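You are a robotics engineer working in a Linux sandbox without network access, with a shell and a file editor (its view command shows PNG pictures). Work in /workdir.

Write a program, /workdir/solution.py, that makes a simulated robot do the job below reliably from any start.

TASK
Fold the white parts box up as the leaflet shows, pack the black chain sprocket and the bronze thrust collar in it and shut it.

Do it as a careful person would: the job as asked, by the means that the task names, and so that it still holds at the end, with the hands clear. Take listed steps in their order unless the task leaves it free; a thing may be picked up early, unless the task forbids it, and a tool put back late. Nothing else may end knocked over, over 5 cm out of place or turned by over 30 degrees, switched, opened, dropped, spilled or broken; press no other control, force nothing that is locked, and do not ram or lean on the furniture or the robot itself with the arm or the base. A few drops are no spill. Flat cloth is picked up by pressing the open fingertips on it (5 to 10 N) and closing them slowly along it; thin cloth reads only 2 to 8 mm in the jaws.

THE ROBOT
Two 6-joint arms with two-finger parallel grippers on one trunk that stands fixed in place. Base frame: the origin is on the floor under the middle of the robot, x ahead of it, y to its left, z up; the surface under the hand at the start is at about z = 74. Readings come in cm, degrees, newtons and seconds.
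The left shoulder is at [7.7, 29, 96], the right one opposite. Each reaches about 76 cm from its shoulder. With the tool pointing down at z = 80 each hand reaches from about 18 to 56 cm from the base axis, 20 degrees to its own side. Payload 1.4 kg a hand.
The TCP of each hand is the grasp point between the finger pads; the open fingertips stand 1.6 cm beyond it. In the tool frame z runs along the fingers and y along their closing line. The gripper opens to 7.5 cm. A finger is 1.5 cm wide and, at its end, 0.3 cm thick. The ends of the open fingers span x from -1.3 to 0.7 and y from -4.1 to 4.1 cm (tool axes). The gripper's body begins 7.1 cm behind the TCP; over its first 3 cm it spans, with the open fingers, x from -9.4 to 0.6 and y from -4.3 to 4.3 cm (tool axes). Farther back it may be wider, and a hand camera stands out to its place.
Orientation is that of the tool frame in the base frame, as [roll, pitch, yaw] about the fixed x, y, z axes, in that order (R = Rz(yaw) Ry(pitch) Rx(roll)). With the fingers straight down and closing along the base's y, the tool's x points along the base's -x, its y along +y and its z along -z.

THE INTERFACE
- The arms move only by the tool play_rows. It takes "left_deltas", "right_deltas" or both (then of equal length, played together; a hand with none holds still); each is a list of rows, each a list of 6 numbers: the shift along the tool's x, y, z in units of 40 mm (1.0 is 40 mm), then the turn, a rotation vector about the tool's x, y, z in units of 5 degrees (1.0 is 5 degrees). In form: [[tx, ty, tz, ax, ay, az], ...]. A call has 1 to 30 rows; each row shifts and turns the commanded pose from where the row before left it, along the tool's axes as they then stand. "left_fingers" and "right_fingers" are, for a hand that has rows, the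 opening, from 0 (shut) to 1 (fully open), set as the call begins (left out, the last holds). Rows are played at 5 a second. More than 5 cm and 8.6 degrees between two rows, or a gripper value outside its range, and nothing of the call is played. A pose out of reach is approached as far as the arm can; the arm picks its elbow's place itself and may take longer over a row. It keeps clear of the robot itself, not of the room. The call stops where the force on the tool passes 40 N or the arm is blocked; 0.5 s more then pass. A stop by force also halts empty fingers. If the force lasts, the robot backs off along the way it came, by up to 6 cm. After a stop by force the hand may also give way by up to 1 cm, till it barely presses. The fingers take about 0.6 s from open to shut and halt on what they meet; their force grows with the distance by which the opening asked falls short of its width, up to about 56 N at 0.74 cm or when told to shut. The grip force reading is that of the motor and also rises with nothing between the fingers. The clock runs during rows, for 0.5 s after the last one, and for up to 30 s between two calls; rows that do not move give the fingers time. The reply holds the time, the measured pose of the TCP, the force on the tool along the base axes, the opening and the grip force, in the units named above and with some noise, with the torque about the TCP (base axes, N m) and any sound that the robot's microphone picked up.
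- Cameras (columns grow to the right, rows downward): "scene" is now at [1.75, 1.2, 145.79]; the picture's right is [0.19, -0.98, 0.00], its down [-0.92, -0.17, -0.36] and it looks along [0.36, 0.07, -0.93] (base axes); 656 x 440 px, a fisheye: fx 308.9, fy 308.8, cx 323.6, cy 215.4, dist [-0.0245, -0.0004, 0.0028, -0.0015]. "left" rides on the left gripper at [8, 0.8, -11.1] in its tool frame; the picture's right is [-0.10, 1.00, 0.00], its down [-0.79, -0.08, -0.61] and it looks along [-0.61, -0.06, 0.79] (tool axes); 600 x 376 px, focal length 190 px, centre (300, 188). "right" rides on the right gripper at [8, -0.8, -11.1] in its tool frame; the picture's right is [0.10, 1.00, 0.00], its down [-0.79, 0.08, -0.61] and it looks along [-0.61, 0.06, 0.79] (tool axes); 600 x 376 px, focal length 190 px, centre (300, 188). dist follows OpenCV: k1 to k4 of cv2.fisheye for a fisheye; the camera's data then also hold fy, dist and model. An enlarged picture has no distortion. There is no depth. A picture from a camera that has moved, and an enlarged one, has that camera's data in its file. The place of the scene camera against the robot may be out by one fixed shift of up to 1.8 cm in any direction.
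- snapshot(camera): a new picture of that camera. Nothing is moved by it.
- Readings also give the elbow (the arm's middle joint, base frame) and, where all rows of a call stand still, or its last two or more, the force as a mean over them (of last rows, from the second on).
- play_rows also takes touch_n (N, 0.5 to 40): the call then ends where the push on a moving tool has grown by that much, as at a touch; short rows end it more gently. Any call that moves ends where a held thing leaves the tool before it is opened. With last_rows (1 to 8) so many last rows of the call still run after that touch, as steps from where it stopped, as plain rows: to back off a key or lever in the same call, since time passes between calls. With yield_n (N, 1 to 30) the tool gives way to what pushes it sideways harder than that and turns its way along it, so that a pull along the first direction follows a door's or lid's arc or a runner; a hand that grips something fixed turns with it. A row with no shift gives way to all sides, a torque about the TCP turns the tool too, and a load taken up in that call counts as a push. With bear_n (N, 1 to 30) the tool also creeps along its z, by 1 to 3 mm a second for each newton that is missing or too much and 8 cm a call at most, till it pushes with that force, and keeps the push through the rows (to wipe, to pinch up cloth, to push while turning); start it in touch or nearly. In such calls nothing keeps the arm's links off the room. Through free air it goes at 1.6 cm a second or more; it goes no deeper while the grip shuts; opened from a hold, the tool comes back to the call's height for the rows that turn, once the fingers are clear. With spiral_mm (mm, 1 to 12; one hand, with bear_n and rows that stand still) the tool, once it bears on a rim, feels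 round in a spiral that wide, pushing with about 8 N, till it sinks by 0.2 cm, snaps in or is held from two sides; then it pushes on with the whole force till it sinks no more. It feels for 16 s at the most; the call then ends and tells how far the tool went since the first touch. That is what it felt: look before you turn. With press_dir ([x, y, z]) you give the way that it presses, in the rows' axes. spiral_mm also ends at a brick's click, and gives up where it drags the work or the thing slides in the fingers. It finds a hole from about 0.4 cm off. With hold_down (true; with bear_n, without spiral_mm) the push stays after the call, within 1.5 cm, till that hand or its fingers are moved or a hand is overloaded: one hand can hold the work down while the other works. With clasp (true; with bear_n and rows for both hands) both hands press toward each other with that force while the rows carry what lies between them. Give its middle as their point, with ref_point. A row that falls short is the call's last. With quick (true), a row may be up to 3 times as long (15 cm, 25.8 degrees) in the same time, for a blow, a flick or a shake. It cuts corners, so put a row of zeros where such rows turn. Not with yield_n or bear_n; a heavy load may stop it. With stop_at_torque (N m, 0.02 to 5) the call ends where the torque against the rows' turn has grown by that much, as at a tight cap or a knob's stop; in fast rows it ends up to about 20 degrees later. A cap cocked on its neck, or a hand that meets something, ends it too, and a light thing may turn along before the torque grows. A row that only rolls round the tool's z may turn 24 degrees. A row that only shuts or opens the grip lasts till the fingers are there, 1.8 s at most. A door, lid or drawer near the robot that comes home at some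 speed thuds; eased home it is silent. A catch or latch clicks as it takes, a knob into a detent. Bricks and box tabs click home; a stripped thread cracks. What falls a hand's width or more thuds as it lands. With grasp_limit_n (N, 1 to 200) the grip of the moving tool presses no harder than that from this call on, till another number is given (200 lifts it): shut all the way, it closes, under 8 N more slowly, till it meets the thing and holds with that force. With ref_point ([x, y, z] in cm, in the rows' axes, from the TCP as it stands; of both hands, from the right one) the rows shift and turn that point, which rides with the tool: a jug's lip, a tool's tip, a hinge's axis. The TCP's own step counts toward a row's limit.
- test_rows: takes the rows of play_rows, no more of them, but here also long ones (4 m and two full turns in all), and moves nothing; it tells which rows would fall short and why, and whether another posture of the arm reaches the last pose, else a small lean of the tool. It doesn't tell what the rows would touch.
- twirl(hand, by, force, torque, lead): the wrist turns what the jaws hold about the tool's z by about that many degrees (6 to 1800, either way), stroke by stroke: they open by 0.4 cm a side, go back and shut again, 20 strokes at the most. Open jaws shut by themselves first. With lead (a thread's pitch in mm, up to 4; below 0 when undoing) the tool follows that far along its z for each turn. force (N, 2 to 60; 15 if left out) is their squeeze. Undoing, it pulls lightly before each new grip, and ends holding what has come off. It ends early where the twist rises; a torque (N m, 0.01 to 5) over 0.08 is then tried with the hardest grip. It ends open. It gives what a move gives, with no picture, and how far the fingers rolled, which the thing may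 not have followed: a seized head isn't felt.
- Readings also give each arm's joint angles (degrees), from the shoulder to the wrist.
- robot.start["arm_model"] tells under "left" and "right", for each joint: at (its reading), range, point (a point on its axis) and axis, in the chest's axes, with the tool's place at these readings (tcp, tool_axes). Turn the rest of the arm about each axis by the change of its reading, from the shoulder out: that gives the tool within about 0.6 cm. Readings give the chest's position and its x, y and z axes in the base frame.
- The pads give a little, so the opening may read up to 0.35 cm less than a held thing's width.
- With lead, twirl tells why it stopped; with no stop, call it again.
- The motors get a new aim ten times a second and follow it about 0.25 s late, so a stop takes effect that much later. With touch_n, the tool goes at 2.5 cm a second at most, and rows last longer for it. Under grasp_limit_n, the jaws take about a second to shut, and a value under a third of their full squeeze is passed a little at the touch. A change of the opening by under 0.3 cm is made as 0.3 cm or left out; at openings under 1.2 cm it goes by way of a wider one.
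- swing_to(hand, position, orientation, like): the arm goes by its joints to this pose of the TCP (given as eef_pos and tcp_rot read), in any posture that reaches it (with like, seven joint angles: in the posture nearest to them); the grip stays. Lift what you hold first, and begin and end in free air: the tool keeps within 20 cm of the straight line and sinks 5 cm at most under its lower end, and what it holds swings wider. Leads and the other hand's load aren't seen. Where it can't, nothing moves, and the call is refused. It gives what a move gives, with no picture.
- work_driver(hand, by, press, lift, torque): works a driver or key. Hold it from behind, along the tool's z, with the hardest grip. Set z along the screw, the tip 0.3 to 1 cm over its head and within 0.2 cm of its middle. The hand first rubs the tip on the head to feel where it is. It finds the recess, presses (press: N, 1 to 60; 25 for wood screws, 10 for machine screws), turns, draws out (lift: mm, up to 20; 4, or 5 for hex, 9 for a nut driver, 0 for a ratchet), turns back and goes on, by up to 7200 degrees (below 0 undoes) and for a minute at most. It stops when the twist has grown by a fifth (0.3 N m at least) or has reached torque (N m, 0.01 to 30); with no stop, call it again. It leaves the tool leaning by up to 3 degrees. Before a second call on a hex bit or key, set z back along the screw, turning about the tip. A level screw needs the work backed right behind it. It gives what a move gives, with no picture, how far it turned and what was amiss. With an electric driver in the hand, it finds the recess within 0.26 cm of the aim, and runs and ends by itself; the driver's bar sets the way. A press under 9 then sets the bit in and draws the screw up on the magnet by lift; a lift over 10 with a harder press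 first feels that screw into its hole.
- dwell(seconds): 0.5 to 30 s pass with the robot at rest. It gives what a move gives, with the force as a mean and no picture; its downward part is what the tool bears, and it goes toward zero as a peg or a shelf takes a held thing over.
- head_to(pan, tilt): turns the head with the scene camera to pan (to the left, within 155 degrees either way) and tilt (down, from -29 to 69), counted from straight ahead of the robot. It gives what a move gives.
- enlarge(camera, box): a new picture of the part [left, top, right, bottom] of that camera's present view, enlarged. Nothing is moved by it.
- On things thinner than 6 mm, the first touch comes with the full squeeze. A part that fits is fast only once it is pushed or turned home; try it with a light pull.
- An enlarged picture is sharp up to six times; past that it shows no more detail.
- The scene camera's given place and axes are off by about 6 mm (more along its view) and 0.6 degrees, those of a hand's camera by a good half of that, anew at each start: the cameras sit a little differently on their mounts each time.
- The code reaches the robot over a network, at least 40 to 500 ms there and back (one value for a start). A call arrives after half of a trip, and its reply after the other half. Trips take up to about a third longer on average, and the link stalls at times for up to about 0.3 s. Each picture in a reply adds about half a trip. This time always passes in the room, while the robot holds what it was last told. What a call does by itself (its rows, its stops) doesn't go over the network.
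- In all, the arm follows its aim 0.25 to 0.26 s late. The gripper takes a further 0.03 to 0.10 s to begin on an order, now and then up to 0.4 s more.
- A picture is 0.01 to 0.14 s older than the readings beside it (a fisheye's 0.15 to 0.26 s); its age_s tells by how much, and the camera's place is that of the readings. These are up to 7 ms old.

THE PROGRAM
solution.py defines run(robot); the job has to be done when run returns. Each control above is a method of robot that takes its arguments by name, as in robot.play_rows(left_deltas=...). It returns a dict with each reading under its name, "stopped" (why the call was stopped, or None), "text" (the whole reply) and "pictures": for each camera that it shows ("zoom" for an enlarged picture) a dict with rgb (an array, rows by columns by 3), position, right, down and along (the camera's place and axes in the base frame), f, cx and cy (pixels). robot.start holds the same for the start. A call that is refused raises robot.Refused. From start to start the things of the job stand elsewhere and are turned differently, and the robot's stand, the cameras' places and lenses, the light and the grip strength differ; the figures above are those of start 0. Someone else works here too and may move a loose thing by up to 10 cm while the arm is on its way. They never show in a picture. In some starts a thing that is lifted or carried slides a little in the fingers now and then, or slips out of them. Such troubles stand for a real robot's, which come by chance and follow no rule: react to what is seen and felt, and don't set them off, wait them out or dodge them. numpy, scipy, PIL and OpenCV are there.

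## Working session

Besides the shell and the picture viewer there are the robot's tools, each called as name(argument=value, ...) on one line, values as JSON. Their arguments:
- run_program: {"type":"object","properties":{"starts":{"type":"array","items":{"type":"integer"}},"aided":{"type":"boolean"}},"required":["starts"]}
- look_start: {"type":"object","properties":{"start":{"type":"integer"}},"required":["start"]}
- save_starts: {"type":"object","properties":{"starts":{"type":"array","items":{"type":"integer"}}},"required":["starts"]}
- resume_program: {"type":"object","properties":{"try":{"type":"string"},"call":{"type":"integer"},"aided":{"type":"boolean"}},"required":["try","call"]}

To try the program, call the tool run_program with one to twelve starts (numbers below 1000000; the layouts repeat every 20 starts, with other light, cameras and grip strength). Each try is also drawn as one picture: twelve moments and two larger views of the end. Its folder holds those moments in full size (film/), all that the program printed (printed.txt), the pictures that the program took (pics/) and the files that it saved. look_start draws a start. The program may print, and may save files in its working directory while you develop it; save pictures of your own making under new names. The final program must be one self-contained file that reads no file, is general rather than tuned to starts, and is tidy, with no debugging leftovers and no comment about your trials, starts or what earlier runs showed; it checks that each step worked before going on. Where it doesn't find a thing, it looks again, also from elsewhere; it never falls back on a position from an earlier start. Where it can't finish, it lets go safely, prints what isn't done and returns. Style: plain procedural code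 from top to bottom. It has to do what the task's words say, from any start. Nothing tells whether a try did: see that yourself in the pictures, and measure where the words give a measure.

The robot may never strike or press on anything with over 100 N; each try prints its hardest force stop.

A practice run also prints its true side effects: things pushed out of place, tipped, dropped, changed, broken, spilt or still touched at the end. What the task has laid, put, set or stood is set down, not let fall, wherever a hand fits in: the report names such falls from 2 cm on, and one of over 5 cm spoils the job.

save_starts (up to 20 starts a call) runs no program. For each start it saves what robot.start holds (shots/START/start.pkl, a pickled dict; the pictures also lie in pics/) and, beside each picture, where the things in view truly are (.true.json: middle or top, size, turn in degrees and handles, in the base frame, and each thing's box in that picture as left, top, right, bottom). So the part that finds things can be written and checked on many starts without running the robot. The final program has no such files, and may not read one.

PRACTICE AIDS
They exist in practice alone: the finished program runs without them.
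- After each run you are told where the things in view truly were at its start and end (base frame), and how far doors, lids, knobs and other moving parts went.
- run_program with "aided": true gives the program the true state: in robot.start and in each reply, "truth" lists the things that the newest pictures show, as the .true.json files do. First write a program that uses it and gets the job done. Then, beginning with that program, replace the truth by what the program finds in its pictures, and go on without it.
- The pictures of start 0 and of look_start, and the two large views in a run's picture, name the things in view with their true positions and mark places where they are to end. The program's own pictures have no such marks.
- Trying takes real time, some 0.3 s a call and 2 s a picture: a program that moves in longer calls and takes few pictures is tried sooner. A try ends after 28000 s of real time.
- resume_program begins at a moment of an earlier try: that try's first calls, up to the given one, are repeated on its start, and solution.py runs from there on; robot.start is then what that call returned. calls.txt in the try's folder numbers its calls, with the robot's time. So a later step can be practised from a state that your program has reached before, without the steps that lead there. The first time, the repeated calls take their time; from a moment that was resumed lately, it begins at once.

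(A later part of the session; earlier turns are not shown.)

```bash
cd /workdir && cat src/l_lid.py src/m_steps.py src/n_main.py src/z_run.py; cat dev/dbg0.py dev/dbg1.py; cat tmp/run_all.py tmp/run_from.py; cat b.sh tr.sh tmp/g.sh
```

```text
# ---------------------------------------------------------------- shutting the lid

LIFTED = (54, 2, 70)  # the angles of the back wall, the lid and its flap as the lid is held up
PUSH_AT = 7.6  # how far from its hinge the lid is pushed
HOVER = 156.5  # the lid's slope at which its flap just clears the front wall
LID_PATH = ((40, 10, -55), (60, 26, -52), (75, 37, -46), (92, 47, -40), (92, 53, -38))  # back, lid, tool's lean


def lid_slope():
    """The lid's angle to the table: 0 where it lies open, 180 where it is shut."""
    return angle("back") + angle("lid")


def lid_end():
    return on_panel("lid", [0, 27.49, 0], {})[0]


def tilted(way, point, lean):
    """A pose of the hand at the lid, which also leans towards the robot to spare its wrist."""
    return point + 1.2 * pointing(way.heading)[:, 0], leaning(way, lean) @ spin(1, -0.2 - 0.007 * abs(lean))


def by_flap(way, back, lid, flap, radius=2.6):
    """The pose with the fingers along the lid's flap."""
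    point = on_panel("flap", [0, 27.49 + radius, 0], {"back": back, "lid": lid, "flap": flap})[0]
    return tilted(way, point, back + lid + flap - 90)


def under_lid(way, end, depth):
    """The pose with the shut fingers that far in under the lid's end."""
    lean = LID_PATH[0][2]
    point, inward = end + 1.8 * slope(way, lean), slope(way, lean - 90)
    return tilted(way, point + inward * min(depth, (point[2] - 1.1) / -inward[2]), lean)


def on_lid(way, back, lid, lean):
    """The pose with the shut fingertips on the lid's outer face."""
    point = on_panel("lid", [0, 13.14 + PUSH_AT, -HALF_CARD - 0.15], {"back": back, "lid": lid})[0]
    return tilted(way, point, lean)


def ways_to_shut():
    ways = []
    for arm, heading, turn in product(S.arms.values(), (0, 180), (0, 20)):
        way = SimpleNamespace(arm=arm, name="lid", heading=heading, out=np.array([0, 1.0, 0]))
        way.front = partial(at_front, 90 - turn * np.cos(np.radians(heading)), u=1.2 * np.cos(np.radians(heading)))
        way.ready = tilted(way, [0, 25, 18], 0)
        poses = [way.ready, by_flap(way, 0, 0, 56), by_flap(way, *LIFTED)]
        poses += [under_lid(way, np.array([0, 26, height]), depth) for height, depth in ((14, -2), (7, -2), (7, 6))]
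        poses += [on_lid(way, *state) for state in LID_PATH[::2]] + [on_lid(way, 90, 76, -38), on_lid(way, 90, 90, -25)]
        holder = [way.front(-8, 9)] + [way.front()] * 8 + [way.front(-8, 7), way.front(-12, 9)]
        way.poses = [(arm, poses, 2), (other(arm), holder, 0)]
        ways.append(way)
    return ways


def lift_lid(way):
    """Lifts the lid by its flap until it stays well clear of the table."""
    arm = way.arm
    for _ in range(3):
        if lid_end()[2] > 4.2 or lid_slope() > 30:
            return
        start = np.array([angle(name) for name in ("back", "lid", "flap")])
        rest = np.array([24, 0, start[2]])
        S.doubt, S.safe_height = {"back": (0, 39), "lid": (0, 15)}, 16
        move(arm, [by_flap(way, *start, radius) for radius in (7, 2.6)], opening=4)
        move(arm, [by_flap(way, *start)], opening=0, rows=4, grasp_limit_n=30)
        move(arm, [by_flap(way, *x) for x in np.linspace(start, LIFTED, 8)], speed=10)
        move(arm, [by_flap(way, *LIFTED)], rows=HOLD_ROWS)
        move(arm, [by_flap(way, *x) for x in np.linspace(LIFTED, rest, 4)], speed=10)
        move(arm, [by_flap(way, *rest)], opening=4, rows=2)
        move(arm, [by_flap(way, *rest, 7), way.ready])
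        expect("back", rest[0])
        look(arm)
    raise Failed("the lid won't stay up")


def lower_lid(way, degrees, **options):
    """Turns the lid to this slope by the spot that the fingertips are on."""
    hinge = on_panel("lid", [0, 13.14, 0], {})[0]
    spoke, (point, R) = where(way.arm) - hinge, to_box(*pose_at(way.arm, way.arm.aim))
    start = min(lid_slope(), np.degrees(np.arctan2(spoke[2], spoke[1])) + 10)
    move(way.arm, [(point + spin(0, np.radians(degrees - start)) @ spoke - spoke, R)], speed=2, **options)
    S.x[SLOT["lid"]] = np.radians(degrees - angle("back"))


def watch_lid(way, **ranges):
    """Looks at the lid with the other hand's camera, these creases being in doubt. Gives its slope."""
    loosen(POSE, [0.6, 0.6, 0.02])
    if not see(picture(other(way.arm).hand), ranges):
        raise Failed("the lid isn't seen")
    return lid_slope()


def at_flap(way, degrees):
    """The pose with the other hand's fingertips on the outer face of the flap at this angle."""
    point = on_panel("flap", [0, 27.49 + 3.5, -HALF_CARD], {"flap": degrees})[0]
    return way.front(point[1] - 0.6, point[2] + np.interp(degrees, [60, 100], [0.5, -0.3]))


def swing_lid(way):
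    """Pushes the back wall up and the lid over, until its flap hangs over the front wall."""
    arm, holder = way.arm, other(way.arm)
    if lid_slope() < 60:
        point, R = under_lid(way, lid_end(), -2)
        move(arm, [(np.r_[point[:2], 16], R), (point, R), under_lid(way, lid_end(), 6)], opening=0)
    S.doubt, S.safe_height = {"back": (18, 90), "lid": (0, 96)}, 20
    for state in LID_PATH:
        move(arm, [on_lid(way, *state)], speed=6, opening=0)
    S.x[[SLOT["back"], SLOT["lid"], SLOT["ear", -1, 1], SLOT["ear", 1, 1]]] = np.radians([90, state[1], 90, 90])
    move(holder, [way.front(-7.1, 6.9)], force=[0, 0, 0], rows=2)
    move(holder, [way.front(-12, 8), way.front(-12.5, 10.5)])


def hover_lid(way):
    """Brings the lid to where its flap just clears the front wall. Gives the pose of the hand on it."""
    for _ in range(5):
        seen = watch_lid(way, lid=(36, 96))
        lower_lid(way, HOVER, rows=4)
        if abs(seen - HOVER) < 3.5:
            return to_box(*pose_at(way.arm, way.arm.aim))
    raise Failed("the lid doesn't follow the hand")


def push_flap(way, depth):
    """Pushes the flap in past the front wall and holds it there while the lid comes down."""
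    holder = other(way.arm)
    move(holder, [at_flap(way, x) for x in arc(min(angle("flap"), 65) - 25, 95, 10)], speed=3)
    miss = where(holder) - at_flap(way, 95)[0]
    for v, height, degrees in ((-6.1, 7.5, 160), (-6.2, 7, 163.5), (-6.8, 6.9, 167)):
        point, R = way.front(v + depth, height)
        move(holder, [(point - miss, R)], speed=2)
        lower_lid(way, degrees, force=[0, 0, -1.5])
    move(holder, [way.front(-12, 8), way.front(-12.5, 10.5)])
    lower_lid(way, 171)
    S.x[SLOT["flap"]] = np.pi / 2


def flap_is_in(way):
    """Sees whether the lid is well down and, from over the front wall, that its flap doesn't stick out."""
    if watch_lid(way, lid=(36, 96)) < 165:
        return False
    move(other(way.arm), [way.front(-9.5, 12)])
    watch_lid(way, flap=(40, 100))
    move(other(way.arm), [way.front(-12.5, 10.5)])
    return lid_slope() + angle("flap") > 241


def tuck_flap(way):
    """Works the lid down until its flap is behind the front wall."""
    rest = S.x[SLOT["flap"]]
    for depth in (0, 0.4, 0.8):
        hover = hover_lid(way)
        push_flap(way, depth)
        if flap_is_in(way):
            return
        move(way.arm, [hover], speed=2, force=[0, 0, 0], rows=8)
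        S.x[SLOT["flap"]] = rest
    raise Failed("the flap doesn't go in")


def press_home(way):
    """Presses the lid down flush with the walls or, if it won't stay so, as far as it goes."""
    lower_lid(way, 180)
    S.x[SLOT["flap"]] = np.pi / 2
    point, R = to_box(*pose_at(way.arm, way.arm.aim))
    for press in (2, 10):
        move(way.arm, [(point, R)], speed=2, force=[0, 0, -press], rows=HOLD_ROWS + 6)
        move(way.arm, [(point + [0, 0, 2.4], R)], speed=2, force=[0, 0, 0], rows=10)
        if watch_lid(way, lid=(69, 96)) > 176.5:
            break
    move(way.arm, [(point + [0, 2, 8], R)], rows=12)
    if watch_lid(way, lid=(39, 96)) < 174:
        raise Failed("the lid doesn't stay shut")
    S.doubt, S.safe_height = {}, 11


def shut_lid(ways):
    """Shuts the box; the other hand holds it down at first and then tucks the flap in."""
    way = arrive(ways)
    if lid_slope() > 174:
        return
    holder = other(way.arm)
    travel(holder, *way.front(-8, 9), 0, alone=False)
    touch_down(holder, way.front(), 12)
    loosen(POSE, [0.3, 0.3, 0.02])
    look(way.arm)
    lift_lid(way)
    swing_lid(way)
    flap = S.x[SLOT["flap"]]
    try:
        if not flap_is_in(way):
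            tuck_flap(way)
        press_home(way)
    except Failed:
        S.x[SLOT["flap"]] = flap
        raise


# ---------------------------------------------------------------- the job

def list_steps():
    """Each step's name, its function, the ways to do it and the angles for its flap."""
    far = 1 if np.cos(S.x[2]) > 0 else -1
    steps = [("creasing the inner wall", fold_flap, ways_to_fold("inner", low_only=True), 15)]
    steps += [("raising a side wall", fold_flap, ways_to_fold(("side", s)), 74) for s in (far, -far)]
    steps += [("turning an ear in", fold_ear, ways_to_turn(("ear", s, t), on_blank(*hold)))
              for t, hold in ((-1, (20, 10)), (1, (-10.5, -30))) for s in (-far, far)]
    steps += [("rolling the front wall", roll_front, ways_to_roll())]
    steps += [("folding a wing", fold_flap, ways_to_fold(("wing", s)), 89) for s in (far, -far)]
    # The flap is left springy: by pressing on the front wall it keeps the lid shut.
    steps += [("folding the lid's flap", fold_flap, ways_to_fold("flap"), 50, 108)]
    steps += [("checking the back ears", mend_ears, [])]
    return steps + [("packing the parts", pack, ways_to_pack()), ("shutting the lid", shut_lid, ways_to_shut())]


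def let_go():
    """Eases both hands off whatever they touch and parks them."""
    for arm in sorted(S.arms.values(), key=lambda arm: arm.force[2], reverse=True):
        if arm.loaded and arm.opening > 2:
            point, R = pose_at(arm, arm.aim)
            with suppress(Failed):
                move(arm, [to_box(np.r_[point[:2], TABLE + HUB_GRIP], R)], touch_n=8)
        arm.loaded, (point, R) = False, pose_at(arm, arm.aim)
        if point[2] < TABLE + S.safe_height - 0.5:
            with suppress(Failed):
                move(arm, [to_box(point, R)], opening=arm.opening + 2.5, force=[0, 0, 0], rows=3)
                move(arm, [to_box(point - R[:, 2] * min(4, TABLE + S.safe_height - point[2]), R)])
            with suppress(Failed):
                rise(arm, S.safe_height + 1)
        with suppress(Failed):
            park(arm)
        swing(arm, parked(arm, 0))


def attempt(step, *arguments):
    """Does a step; where it goes wrong, lets go, finds everything anew and tries again."""
    for tries_left in reversed(range(6)):
        try:
            return step(*arguments)
        except Failed as trouble:
            if not tries_left:
                raise
            print(f"{trouble}; trying again")
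            let_go()
            with suppress(Failed):
                find_box(12, 30)
            find_parts(len(S.parts))


def run(robot):
    to_do = ["folding the box", "packing the parts", "shutting the lid"]
    try:
        get_ready(robot)
        for arm in S.arms.values():
            attempt(calibrate, arm)
        attempt(put_aside)
        steps = list_steps()
        for k, (_, step, *arguments) in enumerate(steps):
            to_do = [name for name, *_ in steps[k:]]
            S.next_steps = [ways for _, _, ways, *_ in steps[k + 1:] if ways]
            attempt(step, *arguments)
        print("The box is folded, packed and shut.")
    except (Failed, robot.Refused) as trouble:
        print(f"Stopped, because {trouble}. Not done: {', '.join(to_do)}.")
    with suppress(Failed, robot.Refused):
        let_go()
import pickle, time, json
np.set_printoptions(precision=2, suppress=True, linewidth=200)
def overlay(view,x,good=None,k=2):
    e=edges_in_view(view,x); im=cv2.resize(view.rgb[:,:,::-1],None,fx=k,fy=k,interpolation=cv2.INTER_CUBIC)
    for i in np.where(e.seen)[0]:
        cv2.circle(im,tuple(((e.pixels[i]+0.5)*k*4-2).round().astype(int).tolist()),5,(0,200,0) if good is None or good[i] else (0,0,255),-1,shift=2)
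    return im
import sys, base64, zlib
LOG=[]; CALLS=[0]
class Counting:
    def __init__(s,r): s.r=r; s.Refused=r.Refused; s.start=r.start
    def __getattr__(s,n):
        def f(**k):
            CALLS[0]+=1; r=getattr(s.r,n)(**k)
            if 'truth' in r: S.truth={t['name']:t for t in r['truth']}
            return r
        return f
_read=read
def read(reply):
    for l in reply['text'].split('\n'):
        if not l.startswith(('left_','right_','chest','head','time_s','left joints','right joints','stops so far')): trace('  >>',l[:200])
    S.time=reply['time_s']; S.grip={h:reply[h+'_gripper_force'] for h in HANDS}
    if 'out of reach' in reply['text']: trace('SHORT ROW')
    return _read(reply)
TN={'front':'front wall','top':'wall top','inner':'inner wall','back':'back wall','lid':'lid','flap':'lid flap'}
for s,a in ((-1,'left'),(1,'right')):
    TN['side',s]=a+' side'; TN['wing',s]=a+' lid wing'; TN['ear',s,-1]=a+' front ear'; TN['ear',s,1]=a+' back ear'
def short(n): return n if isinstance(n,str) else n[0][0]+''.join('-+'[k>0] for k in n[1:])
def true_x():
    x=S.x.copy(); T=getattr(S,'truth',{}); b=T.get('white parts box')
    for n,t in TN.items():
        if 'white parts box '+t in T: x[SLOT[n]]=np.radians(T['white parts box '+t]['now'])
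    if b: x[:3]=b['centre'][0],b['centre'][1],np.radians(b['yaw'])
    else:
        _,_,ax,pv=panel_frames(np.r_[0,0,0,x[3:]])
        for n in ('back','front','lid','inner','flap'):
            t=T.get('white parts box '+TN[n])
            if t:
                k=NAMES.index(n); x[2]=np.arctan2(t['axis'][1],t['axis'][0])-np.arctan2(ax[k][1],ax[k][0]); x[:2]=t['pivot'][:2]-(spin(2,x[2])@pv[k])[:2]; break
    if x[SLOT['front']]<0.8 and 'white parts box wall top' in T and 'white parts box inner wall' in T: x[SLOT['inner']]+=x[SLOT['top']]; x[SLOT['top']]=0
    x[2]=S.x[2]+(x[2]-S.x[2]+np.pi)%(2*np.pi)-np.pi
    return x
def state():
    T=getattr(S,'truth',{}); b=T.get('white parts box')
    return ' '.join(f"{short(n)}={T['white parts box '+t]['now']:.0f}" for n,t in TN.items() if 'white parts box '+t in T and abs(T['white parts box '+t]['now'])>1.5)+(f" B{b['centre']},{b['yaw']:.0f},{b['tilt']}" if b else '')
TRACE=open('trace.txt','w')
def trace(*a): print(*a,file=TRACE,flush=True)
def say(tag,out=False):
    trace('==',f'{S.time:.0f} #{CALLS[0]}',tag,state())
    if out: print(f'{S.time:.0f} #{CALLS[0]}',tag,state())
def savelog(): pickle.dump((S.arms,LOG,S.table_edge),open('log.pkl','wb'))
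def parts_state(arm):
    T=getattr(S,'truth',{}); return f"tip {pose_at(arm,arm.q)[0].round(1)} est {np.round(S.parts,1).tolist()} "+' '.join(f"{k[:3]}{T[k]['centre']}t{T[k].get('tilt')}" for k in ('black chain sprocket','bronze thrust collar') if k in T)
_play=play
def play(arm,aims,**k):
    try: r=None; _play(arm,aims,**k); r=True
    except Failed as e: r=False; err=e
    f=sys._getframe(1)
    while f.f_code.co_name in('move','glide','<listcomp>'): f=f.f_back
    at=k.get('at',TIP); aim=(pose_at(arm,arm.aim,at)[0]-[S.x[0],S.x[1],TABLE])@spin(2,S.x[2])
    trace(f'#{CALLS[0]} {f.f_code.co_name}:{f.f_lineno-f.f_code.co_firstlineno}',arm.hand[0],aim.round(1),'d',(where(arm,at)-aim).round(1),'F',(arm.felt@spin(2,S.x[2])).round(),f'op {arm.opening:.2f} g {S.grip[arm.hand]:.0f}','' if r else 'STOP',state() if f.f_code.co_name not in('take','convey','steer','set_down') else parts_state(arm))
    if not r: raise err
_see=see
def see(view,creases,roughly=False):
    x0,c0=S.x.copy(),S.cov.copy(); t=time.time(); ok=_see(view,creases,roughly); xt=true_x(); d=S.x-xt; LOG.append((view,x0.copy(),c0.copy(),creases,xt,roughly))
    wrong={short(n):round(float(np.degrees(d[SLOT[n]])),1) for n in NAMES[1:] if abs(d[SLOT[n]])>0.035}
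    msg=f"  look {len(LOG)-1} #{CALLS[0]} {view.name[0]} ok={ok} {S.good.sum() if ok else 0}/{S.share if ok else 0:.2f} dpose {d[:2].round(1)} {np.degrees(d[2]):.1f} {wrong} {time.time()-t:.1f}s "+state(); trace(msg)
    if AIDED and (not ok and S.cov[0,0]>2.2 or ok and  (norm(d[:2])>3 or abs(d[2])>0.08 or abs(np.delete(d,[SLOT['top'],SLOT['inner']])[3:15]).max()>0.15)):
        trace('VISION RESET'); S.x,S.cov=x0,c0; S.x[:17]=xt[:17]; S.x[:2]+=getattr(S,'off',0); S.x[PLAY]=0; forget(POSE,[.3,.3,.02]); forget(CREASES,.02); forget(PLAY,0.003)
        S.x,S.cov,_,S.good=fit(view,S.x,S.x,S.cov,(8,5,3,2)); S.share=0; return True
    if ok: S.off=d[:2]
    return ok
AIDED=True; RETRY=False; SCENE_TAGS=(); SCENES=[]
def keep_scene():
    v=overview(10,62); SCENES.append((v,S.x.copy(),S.cov.copy(),true_x(),list(S.parts),S.table_edge,S.table_end,S.leaflet)); pickle.dump((S.arms,SCENES),open('scenes.pkl','wb'))
_print=print
def print(*a,**k):
    _print(*a,**k)
    if 'file' not in k: _print('PRINT',f'#{CALLS[0]}',*a,file=TRACE,flush=True)
def wrap(name):
    f=globals()[name]
    def g(*a,**k):
        r=f(*a,**k); say(name+' '+' '.join(short(x.name) + ' '+x.arm.hand[0] if hasattr(x,'name') and hasattr(x,'arm') else str(np.round(x,1)) for x in a if hasattr(x,'name') or isinstance(x,(int,float,np.ndarray)))); return r
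    globals()[name]=g
for n in 'drag carry pick_up prise bend press_over fold_ear roll_front let_go pack lift_lid swing_lid tuck_flap press_home shut_lid'.split():
    if n in globals(): wrap(n)
def zoom(cen=(0,0,3),size=110):
    if not hasattr(S,'scene'): S.scene=make_view('scene',S.robot.snapshot(camera='scene')['pictures']['scene'])
    q=project(S.scene,S.scene.p,S.scene.R,to_room(cen,np.eye(3))[0])
    S.robot.enlarge(camera='scene',box=[int(q[0]-size/2),int(q[1]-size/2),int(q[0]+size/2),int(q[1]+size/2)])
def checkpoint(tag):
    keep={k:v for k,v in vars(S).items() if k not in('robot','scene','seen','way','heard','next_steps')}
    pickle.dump((keep,CALLS[0]),open(f'ck_{tag}.pkl','wb')); say('CHECKPOINT '+tag); savelog()
def restore(robot,blob):
    keep,CALLS[0]=pickle.loads(zlib.decompress(base64.b64decode(blob))); vars(S).update(keep); S.robot=Counting(robot); S.way=None; S.heard=''; S.next_steps=[]; read(robot.start)
    for a in S.arms.values(): a.loaded=False
    S.parts=[getattr(p,'place',p) for p in S.parts if not getattr(p,'packed',False)]
def begin(robot):
    global T0; T0=time.time()
    try:
        get_ready(Counting(robot))
        for arm in S.arms.values(): attempt(calibrate,arm)
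        P=[S.truth[k]['centre'][:2] for k in ('black chain sprocket','bronze thrust collar') if k in getattr(S,'truth',{})]
        trace('room',S.table_edge,S.table_end,S.leaflet.foot,S.leaflet.half_width,S.leaflet.axes[:,0],S.parts,P)
        for h in HANDS: trace("mount",S.x[MOUNT[h]][6:9],np.degrees(S.x[MOUNT[h]][9:]),np.degrees(S.x[MOUNT[h]][:6]))
        attempt(put_aside); trace('parts',S.parts); checkpoint('0')
    finally: savelog()
def resync(robot, blob, call):
    restore(robot, blob); CALLS[0] = call; S.next_steps=[]
    read(robot.start)
    for arm in S.arms.values():
        p, R = forward(arm, arm.q)[2:]
        swing(arm, inverse(arm, p + [0, 0, 1], R))
    S.robot.snapshot(camera='scene'); read(S.robot.dwell(seconds=0.5)); S.x[:17] = true_x()[:17]
def do_steps(first=0,last=99):
    steps=list_steps()
    try:
        for k,(_,do,ways,*goal) in enumerate(steps):
            if first<=k<last:
                S.next_steps=[step[2] for step in steps[k+1:] if step[2]]
                if RETRY: attempt(do,ways,*goal)
                else: do(ways,*goal)
                S.next_steps=[]
                if k+1 in SCENE_TAGS: keep_scene()
                checkpoint(str(k+1))
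    finally: savelog()

def finish(body):
    try: body()
    except Failed as e: print('FAILED',e)
    with suppress(Failed): let_go(); keep_scene()
    say('end',True); print('real',round(time.time()-T0))
T0=time.time()
def run(robot):
    global RETRY, AIDED
    RETRY=True; AIDED=False
    finish(lambda:(begin(robot),do_steps(0,99)))
def run(robot):
    def body():
        restore(robot,pick(robot)); do_steps(FIRST)
    finish(body)
#!/bin/bash
# dev build: all parts + debugging aids + stdin
cd /workdir; cat src/[a-y]_*.py dev/dbg0.py dev/dbg1.py - > solution.py
#!/bin/bash
# tr.sh RUN START FROM TO  : trace lines between call numbers
awk -v a=$3 -v b=$4 '{ if (match($0,/#[0-9]+/)) n=substr($0,RSTART+1,RLENGTH-1)+0; if (n>=a && n<=b) print }' runs/$(printf %03d $1)_start$2/trace.txt | sed 's/  */ /g; s/\[ /[/g; s/ \]/]/g; s/\. / /g; s/\.\]/]/g' | cut -c1-${5:-170}
#!/bin/bash
./tr.sh $1 $2 $3 $4 330 | sed 's/front=[0-9]* //; s/ s[-+]=[0-9]*//g; s/ e[-+][-+]=[0-9]*//g; s/ w[-+]=[0-9]*//g; s/top=[0-9]* inner=[0-9]* //' | cut -c1-${5:-190}
```

```bash
cd /workdir && export OMP_NUM_THREADS=1; ./tr.sh 76 22 275 330 220; echo; ./tr.sh 76 35 265 300 220; cat tmp/ov.py
```

```text
#275 fold_ear:14 l [4.5 7.6 4.3] d [0.3 -0.1 0.1] F [-6 2 -1] op 0.25 g 22 inner=22 s-=75 e--=86 e-+=85 s+=81 e+-=86 e++=87 B[34.8, 3.0, 74.2],-3,0
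#276 fold_ear:15 l [4.5 7.6 4.3] d [0.3 -0.1 0.1] F [-6 3 -0] op 3.55 g 0 inner=22 s-=75 e--=86 e-+=85 s+=81 e+-=86 e++=86 B[34.8, 3.0, 74.2],-3,0
#277 fold_ear:16 l [4.3 7.6 9.9] d [0.3 0.2 -0.4] F [6 -2 -0] op 3.55 g 0 inner=22 s-=75 e--=86 e-+=85 s+=81 e+-=86 e++=86 B[34.8, 3.0, 74.2],-3,0
#278 release_blank:1 r [-2 -10.5 0.8] d [-0.4 -0.2 -0.2] F [1 1 -3] op 0.00 g 40 inner=22 s-=75 e--=86 e-+=85 s+=81 e+-=86 e++=86 B[34.8, 3.0, 74.2],-3,0
#279 release_blank:2 r [-2 -14.9 8] d [0 0 0.1] F [1 1 -4] op 0.00 g 40 inner=22 s-=75 e--=86 e-+=85 s+=81 e+-=86 e++=86 B[34.8, 3.0, 74.2],-3,0
#280 park:3 r [-5.5 -38.3 23.4] d [-0.1 -0.4 0.1] F [-0 -0 -3] op 0.00 g 40 s-=75 e--=86 e-+=85 s+=81 e+-=86 e++=86 B[34.8, 3.0, 74.2],-3,0
#281 travel:9 l [6 10.5 9.9] d [0.2 0.4 -0.5] F [4 -1 -1] op 7.51 g 0 s-=75 e--=86 e-+=85 s+=81 e+-=86 e++=86 B[34.8, 3.0, 74.2],-3,0
 look 36 #282 l ok=True 154/0.94 dpose [0.5 -0.3] 0.2 {} 0.4s s-=75 e--=86 e-+=85 s+=81 e+-=86 e++=86 B[34.8, 3.0, 74.2],-3,0
== 543 #282 fold_ear s-=75 e--=86 e-+=85 s+=81 e+-=86 e++=86 B[34.8, 3.0, 74.2],-3,0
== 543 #282 CHECKPOINT 7 s-=75 e--=86 e-+=85 s+=81 e+-=86 e++=86 B[34.8, 3.0, 74.2],-3,0
#283 park:3 l [-9.4 35.9 23.5] d [0.2 -0 0] F [4 0 1] op 7.51 g 0 inner=22 e--=86 e-+=85 e+-=86 e++=86 B[34.8, 3.0, 74.2],-3,0
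#284 travel:9 r [0 -15 10] d [-0.2 -0 -0.3] F [0 0 2] op 7.45 g 0 inner=22 s-=75 e--=86 e-+=85 s+=81 e+-=86 e++=86 B[34.8, 3.0, 74.2],-3,0
 look 37 #285 r ok=False 0/0.00 dpose [0.5 -0.3] 0.2 {} 0.2s inner=22 s-=75 e--=86 e-+=85 s+=81 e+-=86 e++=86 B[34.8, 3.0, 74.2],-3,0
PRINT #285 the box isn't seen; trying again
#287 park:3 r [-5.3 -38.2 23.4] d [0.2 0.1 0.3] F [0 0 -2] op 7.45 g 0 inner=22 e--=86 e-+=85 e+-=86 e++=86 B[34.8, 3.0, 74.2],-3,0
== 554 #288 let_go inner=22 s-=75 e--=86 e-+=85 e++=86 B[34.8, 3.0, 74.2],-3,0
 look 38 #290 s ok=True 233/0.87 dpose [0.5 -0.4] 0.1 {} 0.1s inner=22 s-=75 e--=86 e-+=85 e++=86 B[34.8, 3.0, 74.2],-3,0
#293 travel:9 r [0 -15 10] d [-0 0.2 -0.4] F [-1 -0 2] op 7.45 g 0 inner=22 s-=75 e--=86 e-+=85 s+=81 e+-=86 e++=86 B[34.8, 3.0, 74.2],-3,0
 look 39 #294 r ok=False 0/0.00 dpose [0.5 -0.4] 0.1 {} 0.2s inner=22 s-=75 e--=86 e-+=85 s+=81 e+-=86 e++=86 B[34.8, 3.0, 74.2],-3,0
PRINT #294 the box isn't seen; trying again
#296 park:3 r [-5.2 -38.1 23.4] d [-0.1 -0.5 0.2] F [0 0 -3] op 7.45 g 0 inner=22 e--=86 e-+=85 e+-=86 e++=86 B[34.8, 3.0, 74.2],-3,0
== 564 #297 let_go inner=22 s-=75 e--=86 e-+=85 e++=86 B[34.8, 3.0, 74.2],-3,0
 look 40 #299 s ok=True 230/0.86 dpose [0.5 -0.4] 0.1 {} 0.1s inner=22 s-=75 e--=86 e-+=85 e++=86 B[34.8, 3.0, 74.2],-3,0
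#302 travel:9 r [0 -15 10] d [-0.3 0.3 -0.6] F [-1 -0 1] op 7.45 g 0 inner=22 s-=75 e--=86 e-+=85 s+=81 e+-=86 e++=86 B[34.8, 3.0, 74.2],-3,0
 look 41 #303 r ok=False 0/0.00 dpose [0.5 -0.4] 0.1 {} 0.2s inner=22 s-=75 e--=86 e-+=85 s+=81 e+-=86 e++=86 B[34.8, 3.0, 74.2],-3,0
PRINT #303 the box isn't seen; trying again
#305 park:3 r [-5.2 -38.1 23.4] d [0.1 0 0.5] F [-1 0 -3] op 7.45 g 0 inner=22 e--=86 e-+=85 e+-=86 e++=86 B[34.8, 3.0, 74.2],-3,0
== 574 #306 let_go inner=22 s-=75 e--=86 e-+=85 e++=86 B[34.8, 3.0, 74.2],-3,0
 look 42 #308 s ok=True 240/0.90 dpose [0.5 -0.4] 0.1 {} 0.1s inner=22 s-=75 e--=86 e-+=85 e++=86 B[34.8, 3.0, 74.2],-3,0
#311 travel:9 r [0 -15 10] d [-0.3 0.6 0.2] F [1 0 3] op 7.45 g 0 inner=22 s-=75 e--=86 e-+=85 s+=81 e+-=86 e++=86 B[34.8, 3.0, 74.2],-3,0
 look 43 #312 r ok=False 0/0.00 dpose [0.5 -0.4] 0.1 {} 0.2s inner=22 s-=75 e--=86 e-+=85 s+=81 e+-=86 e++=86 B[34.8, 3.0, 74.2],-3,0
PRINT #312 the box isn't seen; trying again
#314 park:3 r [-5.2 -38.1 23.4] d [-0.3 -0.3 0.3] F [-0 1 -2] op 7.45 g 0 inner=22 e--=86 e-+=85 e+-=86 e++=86 B[34.8, 3.0, 74.2],-3,0
== 583 #315 let_go inner=22 s-=75 e--=86 e-+=85 e++=86 B[34.8, 3.0, 74.2],-3,0
 look 44 #317 s ok=True 236/0.88 dpose [0.5 -0.4] 0.2 {} 0.1s inner=22 s-=75 e--=86 e-+=85 e++=86 B[34.8, 3.0, 74.2],-3,0
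#320 travel:9 r [0 -15 10] d [-0.3 0.2 0.1] F [-0 0 1] op 7.45 g 0 inner=22 s-=75 e--=86 e-+=85 s+=81 e+-=86 e++=86 B[34.8, 3.0, 74.2],-3,0
 look 45 #321 r ok=False 0/0.00 dpose [0.5 -0.4] 0.2 {} 0.2s inner=22 s-=75 e--=86 e-+=85 s+=81 e+-=86 e++=86 B[34.8, 3.0, 74.2],-3,0
PRINT #321 the box isn't seen; trying again
#323 park:3 r [-5.2 -38.1 23.4] d [0 -0.6 0.2] F [0 0 -2] op 7.45 g 0 inner=22 e--=86 e-+=85 e+-=86 e++=86 B[34.8, 3.0, 74.2],-3,0
== 593 #324 let_go inner=22 s-=75 e--=86 e-+=85 e++=86 B[34.8, 3.0, 74.2],-3,0
 look 46 #326 s ok=True 241/0.90 dpose [0.5 -0.4] 0.1 {} 0.2s inner=22 s-=75 e--=86 e-+=85 e++=86 B[34.8, 3.0, 74.2],-3,0
#329 travel:9 r [0 -15 10] d [-0.2 0.1 0] F [1 -0 2] op 7.45 g 0 inner=22 s-=75 e--=86 e-+=85 s+=81 e+-=86 e++=86 B[34.8, 3.0, 74.2],-3,0
 look 47 #330 r ok=False 0/0.00 dpose [0.5 -0.4] 0.1 {} 0.2s inner=22 s-=75 e--=86 e-+=85 s+=81 e+-=86 e++=86 B[34.8, 3.0, 74.2],-3,0
PRINT #330 FAILED the box isn't seen

#265 fold_ear:15 l [4.4 7.6 4.3] d [0.1 -0.3 0.1] F [-4 1 1] op 3.53 g 0 inner=22 s-=76 e--=86 e-+=86 s+=80 e+-=86 e++=87 B[33.6, 9.2, 74.2],5,0
#266 fold_ear:16 l [4.2 7.6 9.9] d [0.1 -0.1 -0.2] F [5 -2 -0] op 3.53 g 0 inner=22 s-=76 e--=86 e-+=86 s+=80 e+-=86 e++=87 B[33.6, 9.2, 74.2],5,0
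#267 release_blank:1 r [-2 -10.5 0.8] d [-0.3 0.2 -0.2] F [1 1 -2] op 0.00 g 39 inner=22 s-=76 e--=86 e-+=86 s+=80 e+-=86 e++=87 B[33.6, 9.3, 74.2],5,0
#268 release_blank:2 r [-2 -14.9 8] d [0.2 0 0] F [0 2 -2] op 0.00 g 38 inner=22 s-=76 e--=86 e-+=86 s+=80 e+-=86 e++=87 B[33.6, 9.3, 74.2],5,0
#269 park:3 r [-8.5 -43.2 23.6] d [-0.2 -0.2 0.4] F [-0 2 -2] op 0.00 g 40 s-=76 e--=86 e-+=86 s+=80 e+-=86 e++=87 B[33.6, 9.3, 74.2],5,0
#270 travel:9 l [6 10.5 9.9] d [-0.4 0 -0.3] F [4 -1 -1] op 7.49 g 0 s-=76 e--=86 e-+=86 s+=80 e+-=86 e++=87 B[33.6, 9.3, 74.2],5,0
 look 34 #271 l ok=True 167/0.95 dpose [-0.6 -0.3] -1.2 {} 0.4s s-=76 e--=86 e-+=86 s+=80 e+-=86 e++=87 B[33.6, 9.3, 74.2],5,0
== 662 #271 fold_ear s-=76 e--=86 e-+=86 s+=80 e+-=86 e++=87 B[33.6, 9.3, 74.2],5,0
== 662 #271 CHECKPOINT 7 s-=76 e--=86 e-+=86 s+=80 e+-=86 e++=87 B[33.6, 9.3, 74.2],5,0
#272 park:3 l [-4.2 30.3 23.5] d [0.2 -0.1 0.4] F [3 0 1] op 7.49 g 0 inner=22 s-=76 e--=86 e-+=86 s+=80 e++=87 B[33.6, 9.3, 74.2],5,0
#273 travel:9 r [-0 -15 10] d [-0.6 0.4 0] F [-5 -2 0] op 7.49 g 0 inner=22 s-=76 e--=86 e-+=86 s+=80 e+-=86 e++=87 B[33.6, 9.3, 74.2],5,0
 look 35 #274 r ok=False 0/0.00 dpose [-0.6 -0.3] -1.2 {} 0.2s inner=22 s-=76 e--=86 e-+=86 s+=80 e+-=86 e++=87 B[33.6, 9.3, 74.2],5,0
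PRINT #274 the box isn't seen; trying again
#276 park:3 r [-8.1 -43.2 23.6] d [-0.2 0.2 0.2] F [4 -0 2] op 7.49 g 0 inner=22 s-=76 e--=86 e-+=86 s+=80 e++=87 B[33.6, 9.3, 74.2],5,0
== 676 #277 let_go inner=22 s-=76 e--=86 e-+=86 s+=80 e++=87 B[33.6, 9.3, 74.2],5,0
 look 36 #279 s ok=True 230/0.87 dpose [-0.6 -0.2] -1.0 {} 0.2s inner=22 s-=76 e--=86 e-+=86 s+=80 e++=87 B[33.6, 9.3, 74.2],5,0
#282 travel:9 r [-0 -15 10] d [-0.5 0 0.1] F [-4 -2 1] op 7.49 g 0 inner=22 s-=76 e--=86 e-+=86 s+=80 e+-=86 e++=87 B[33.6, 9.3, 74.2],5,0
 look 37 #283 r ok=False 0/0.00 dpose [-0.6 -0.2] -1.0 {} 0.2s inner=22 s-=76 e--=86 e-+=86 s+=80 e+-=86 e++=87 B[33.6, 9.3, 74.2],5,0
PRINT #283 the box isn't seen; trying again
#285 park:3 r [-8.3 -43.2 23.6] d [0.2 -0.6 0.2] F [3 -1 3] op 7.49 g 0 inner=22 s-=76 e--=86 e-+=86 s+=80 e++=87 B[33.6, 9.3, 74.2],5,0
== 690 #286 let_go inner=22 s-=76 e--=86 e-+=86 s+=80 e++=87 B[33.6, 9.3, 74.2],5,0
 look 38 #288 s ok=True 229/0.87 dpose [-0.6 -0.2] -1.0 {} 0.1s inner=22 s-=76 e--=86 e-+=86 s+=80 e++=87 B[33.6, 9.3, 74.2],5,0
#291 travel:9 r [-0 -15 10] d [-0.5 0.6 -0.4] F [-5 -2 -0] op 7.49 g 0 inner=22 s-=76 e--=86 e-+=86 s+=80 e+-=86 e++=87 B[33.6, 9.3, 74.2],5,0
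 look 39 #292 r ok=False 0/0.00 dpose [-0.6 -0.2] -1.0 {} 0.2s inner=22 s-=76 e--=86 e-+=86 s+=80 e+-=86 e++=87 B[33.6, 9.3, 74.2],5,0
PRINT #292 the box isn't seen; trying again
#294 park:3 r [-8.3 -43.2 23.6] d [0.1 -0.4 0.2] F [3 -1 2] op 7.49 g 0 inner=22 s-=76 e--=86 e-+=86 s+=80 e++=87 B[33.6, 9.3, 74.2],5,0
== 705 #295 let_go inner=22 s-=76 e--=86 e-+=86 s+=80 e++=87 B[33.6, 9.3, 74.2],5,0
 look 40 #297 s ok=True 230/0.87 dpose [-0.6 -0.2] -1.0 {} 0.2s inner=22 s-=76 e--=86 e-+=86 s+=80 e++=87 B[33.6, 9.3, 74.2],5,0
#300 travel:9 r [-0 -15 10] d [-0.6 0.6 -0.1] F [-5 -2 0] op 7.49 g 0 inner=22 s-=76 e--=86 e-+=86 s+=80 e+-=86 e++=87 B[33.6, 9.3, 74.2],5,0
# ov.py RUN START:LOOK ... : replays looks, montage of overlays (fit with the true creases if it fails)
import sys,json,pickle,glob,time
src=''.join(open(f).read() for f in sorted(glob.glob('src/[a-y]_*.py')))
exec(compile(src,'SRC','exec')); exec(open('dev/dbg0.py').read())
ims=[]; cache={}
for a in sys.argv[2:]:
    s,k=map(int,a.split(':'))
    if s not in cache: cache[s]=pickle.load(open(f'runs/{int(sys.argv[1]):03d}_start{s}/log.pkl','rb'))
    S.arms,LOG,S.table_edge=cache[s]; v,x0,c0,cr,xt,ro=LOG[k]
    S.x,S.cov=x0.copy(),c0.copy(); S.x[PLAY]=0; forget(PLAY,np.radians([0.1,0.1,0.1,0.25,0.25,0.25])); loosen(CREASES,0.02*(S.x[CREASES]>0.1))
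    b=match(v,cr,S.cov,ro); print(a,v.name,f'{b.good.sum()}/{b.share:.2f}',cr,np.degrees(b.x[3:17]).round(),'\n   true',np.degrees(xt[3:17]).round(),(b.x-xt)[:3])
    im=overlay(v,b.x,b.good,2); ims.append(cv2.resize(im,(900,564),interpolation=cv2.INTER_AREA))
if len(ims)%2: ims.append(ims[0]*0)
cv2.imwrite('tmp/a.png',np.vstack([np.hstack(ims[i:i+2]) for i in range(0,len(ims),2)]))
```

```bash
cd /workdir && export OMP_NUM_THREADS=1; grep -n "ok=False" runs/076_start30/trace.txt | cut -c1-120; python3 tmp/ov.py 76 22:37 35:35 22:39 35:37
```

```text
5:  look 2 #10 l ok=False 0/0.00 dpose [-0.3 -0.5] -0.1 {} 0.3s  B[40.4, 20.8, 74.1],7,0
293:  look 36 #282 r ok=False 0/0.00 dpose [-1.  -0.1] 0.3 {} 0.2s inner=21 s-=79 e--=85 e-+=84 s+=78 e+-=86 e++=87 B[36
299:  look 38 #291 r ok=False 0/0.00 dpose [-0.7  0.1] 0.0 {} 0.2s inner=21 s-=79 e--=85 e-+=84 s+=78 e+-=86 e++=87 B[36
305:  look 40 #300 r ok=False 0/0.00 dpose [-0.7  0.1] 0.0 {} 0.2s inner=21 s-=79 e--=85 e-+=84 s+=78 e+-=86 e++=87 B[36
801:  look 92 #775 r ok=False 0/0.00 dpose [-2.   0.9] 10.0 {'front': -2.2, 'top': -12.6, 'inner': 10.4, 'back': 7.5, 'l
829:  look 96 #802 r ok=False 0/0.00 dpose [-0.7  4.6] 10.9 {'front': -3.5, 'top': -12.5, 'inner': 10.3, 'back': 23.3, '
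857:  look 100 #829 r ok=False 0/0.00 dpose [0.2 4.3] 9.7 {'front': -4.3, 'top': -12.4, 'inner': 10.2, 'back': 23.9, 'li
885:  look 104 #856 r ok=False 0/0.00 dpose [1.  4.3] 9.7 {'front': -4.5, 'top': -12.3, 'inner': 10.0, 'back': 24.7, 'li
913:  look 108 #883 r ok=False 0/0.00 dpose [1.3 3.6] 9.8 {'front': -5.2, 'top': -12.2, 'inner': 10.0, 'back': 24.3, 'li
22:37 right 140/0.65 {} [-0. -0. 23.  0.  0.  0. 75. -0. 85. 85. 81.  0. 87. 85.] 
   true [ 0.  0. 23. -0.  0.  0. 75.  0. 86. 85. 81.  0. 86. 86.] [ 0.48 -0.28  0.  ]
35:35 right 138/0.62 {} [-0. -0. 23. -0. -0.  0. 76.  0. 87. 86. 81.  0. 87. 87.] 
   true [ 0.  0. 23. -0.  0.  0. 76.  0. 86. 86. 80.  0. 86. 87.] [-0.51 -0.2  -0.02]
22:39 right 136/0.62 {} [-0. -0. 24.  0.  0.  0. 75. -0. 85. 85. 81.  0. 87. 86.] 
   true [ 0.  0. 23. -0.  0.  0. 75.  0. 86. 85. 81.  0. 86. 86.] [ 0.5  -0.31  0.  ]
35:37 right 134/0.61 {} [-0. -0. 22. -0. -0.  0. 76.  0. 86. 86. 81.  0. 86. 87.] 
   true [ 0.  0. 23. -0.  0.  0. 76.  0. 86. 86. 80.  0. 86. 87.] [-0.53 -0.21 -0.02]
```

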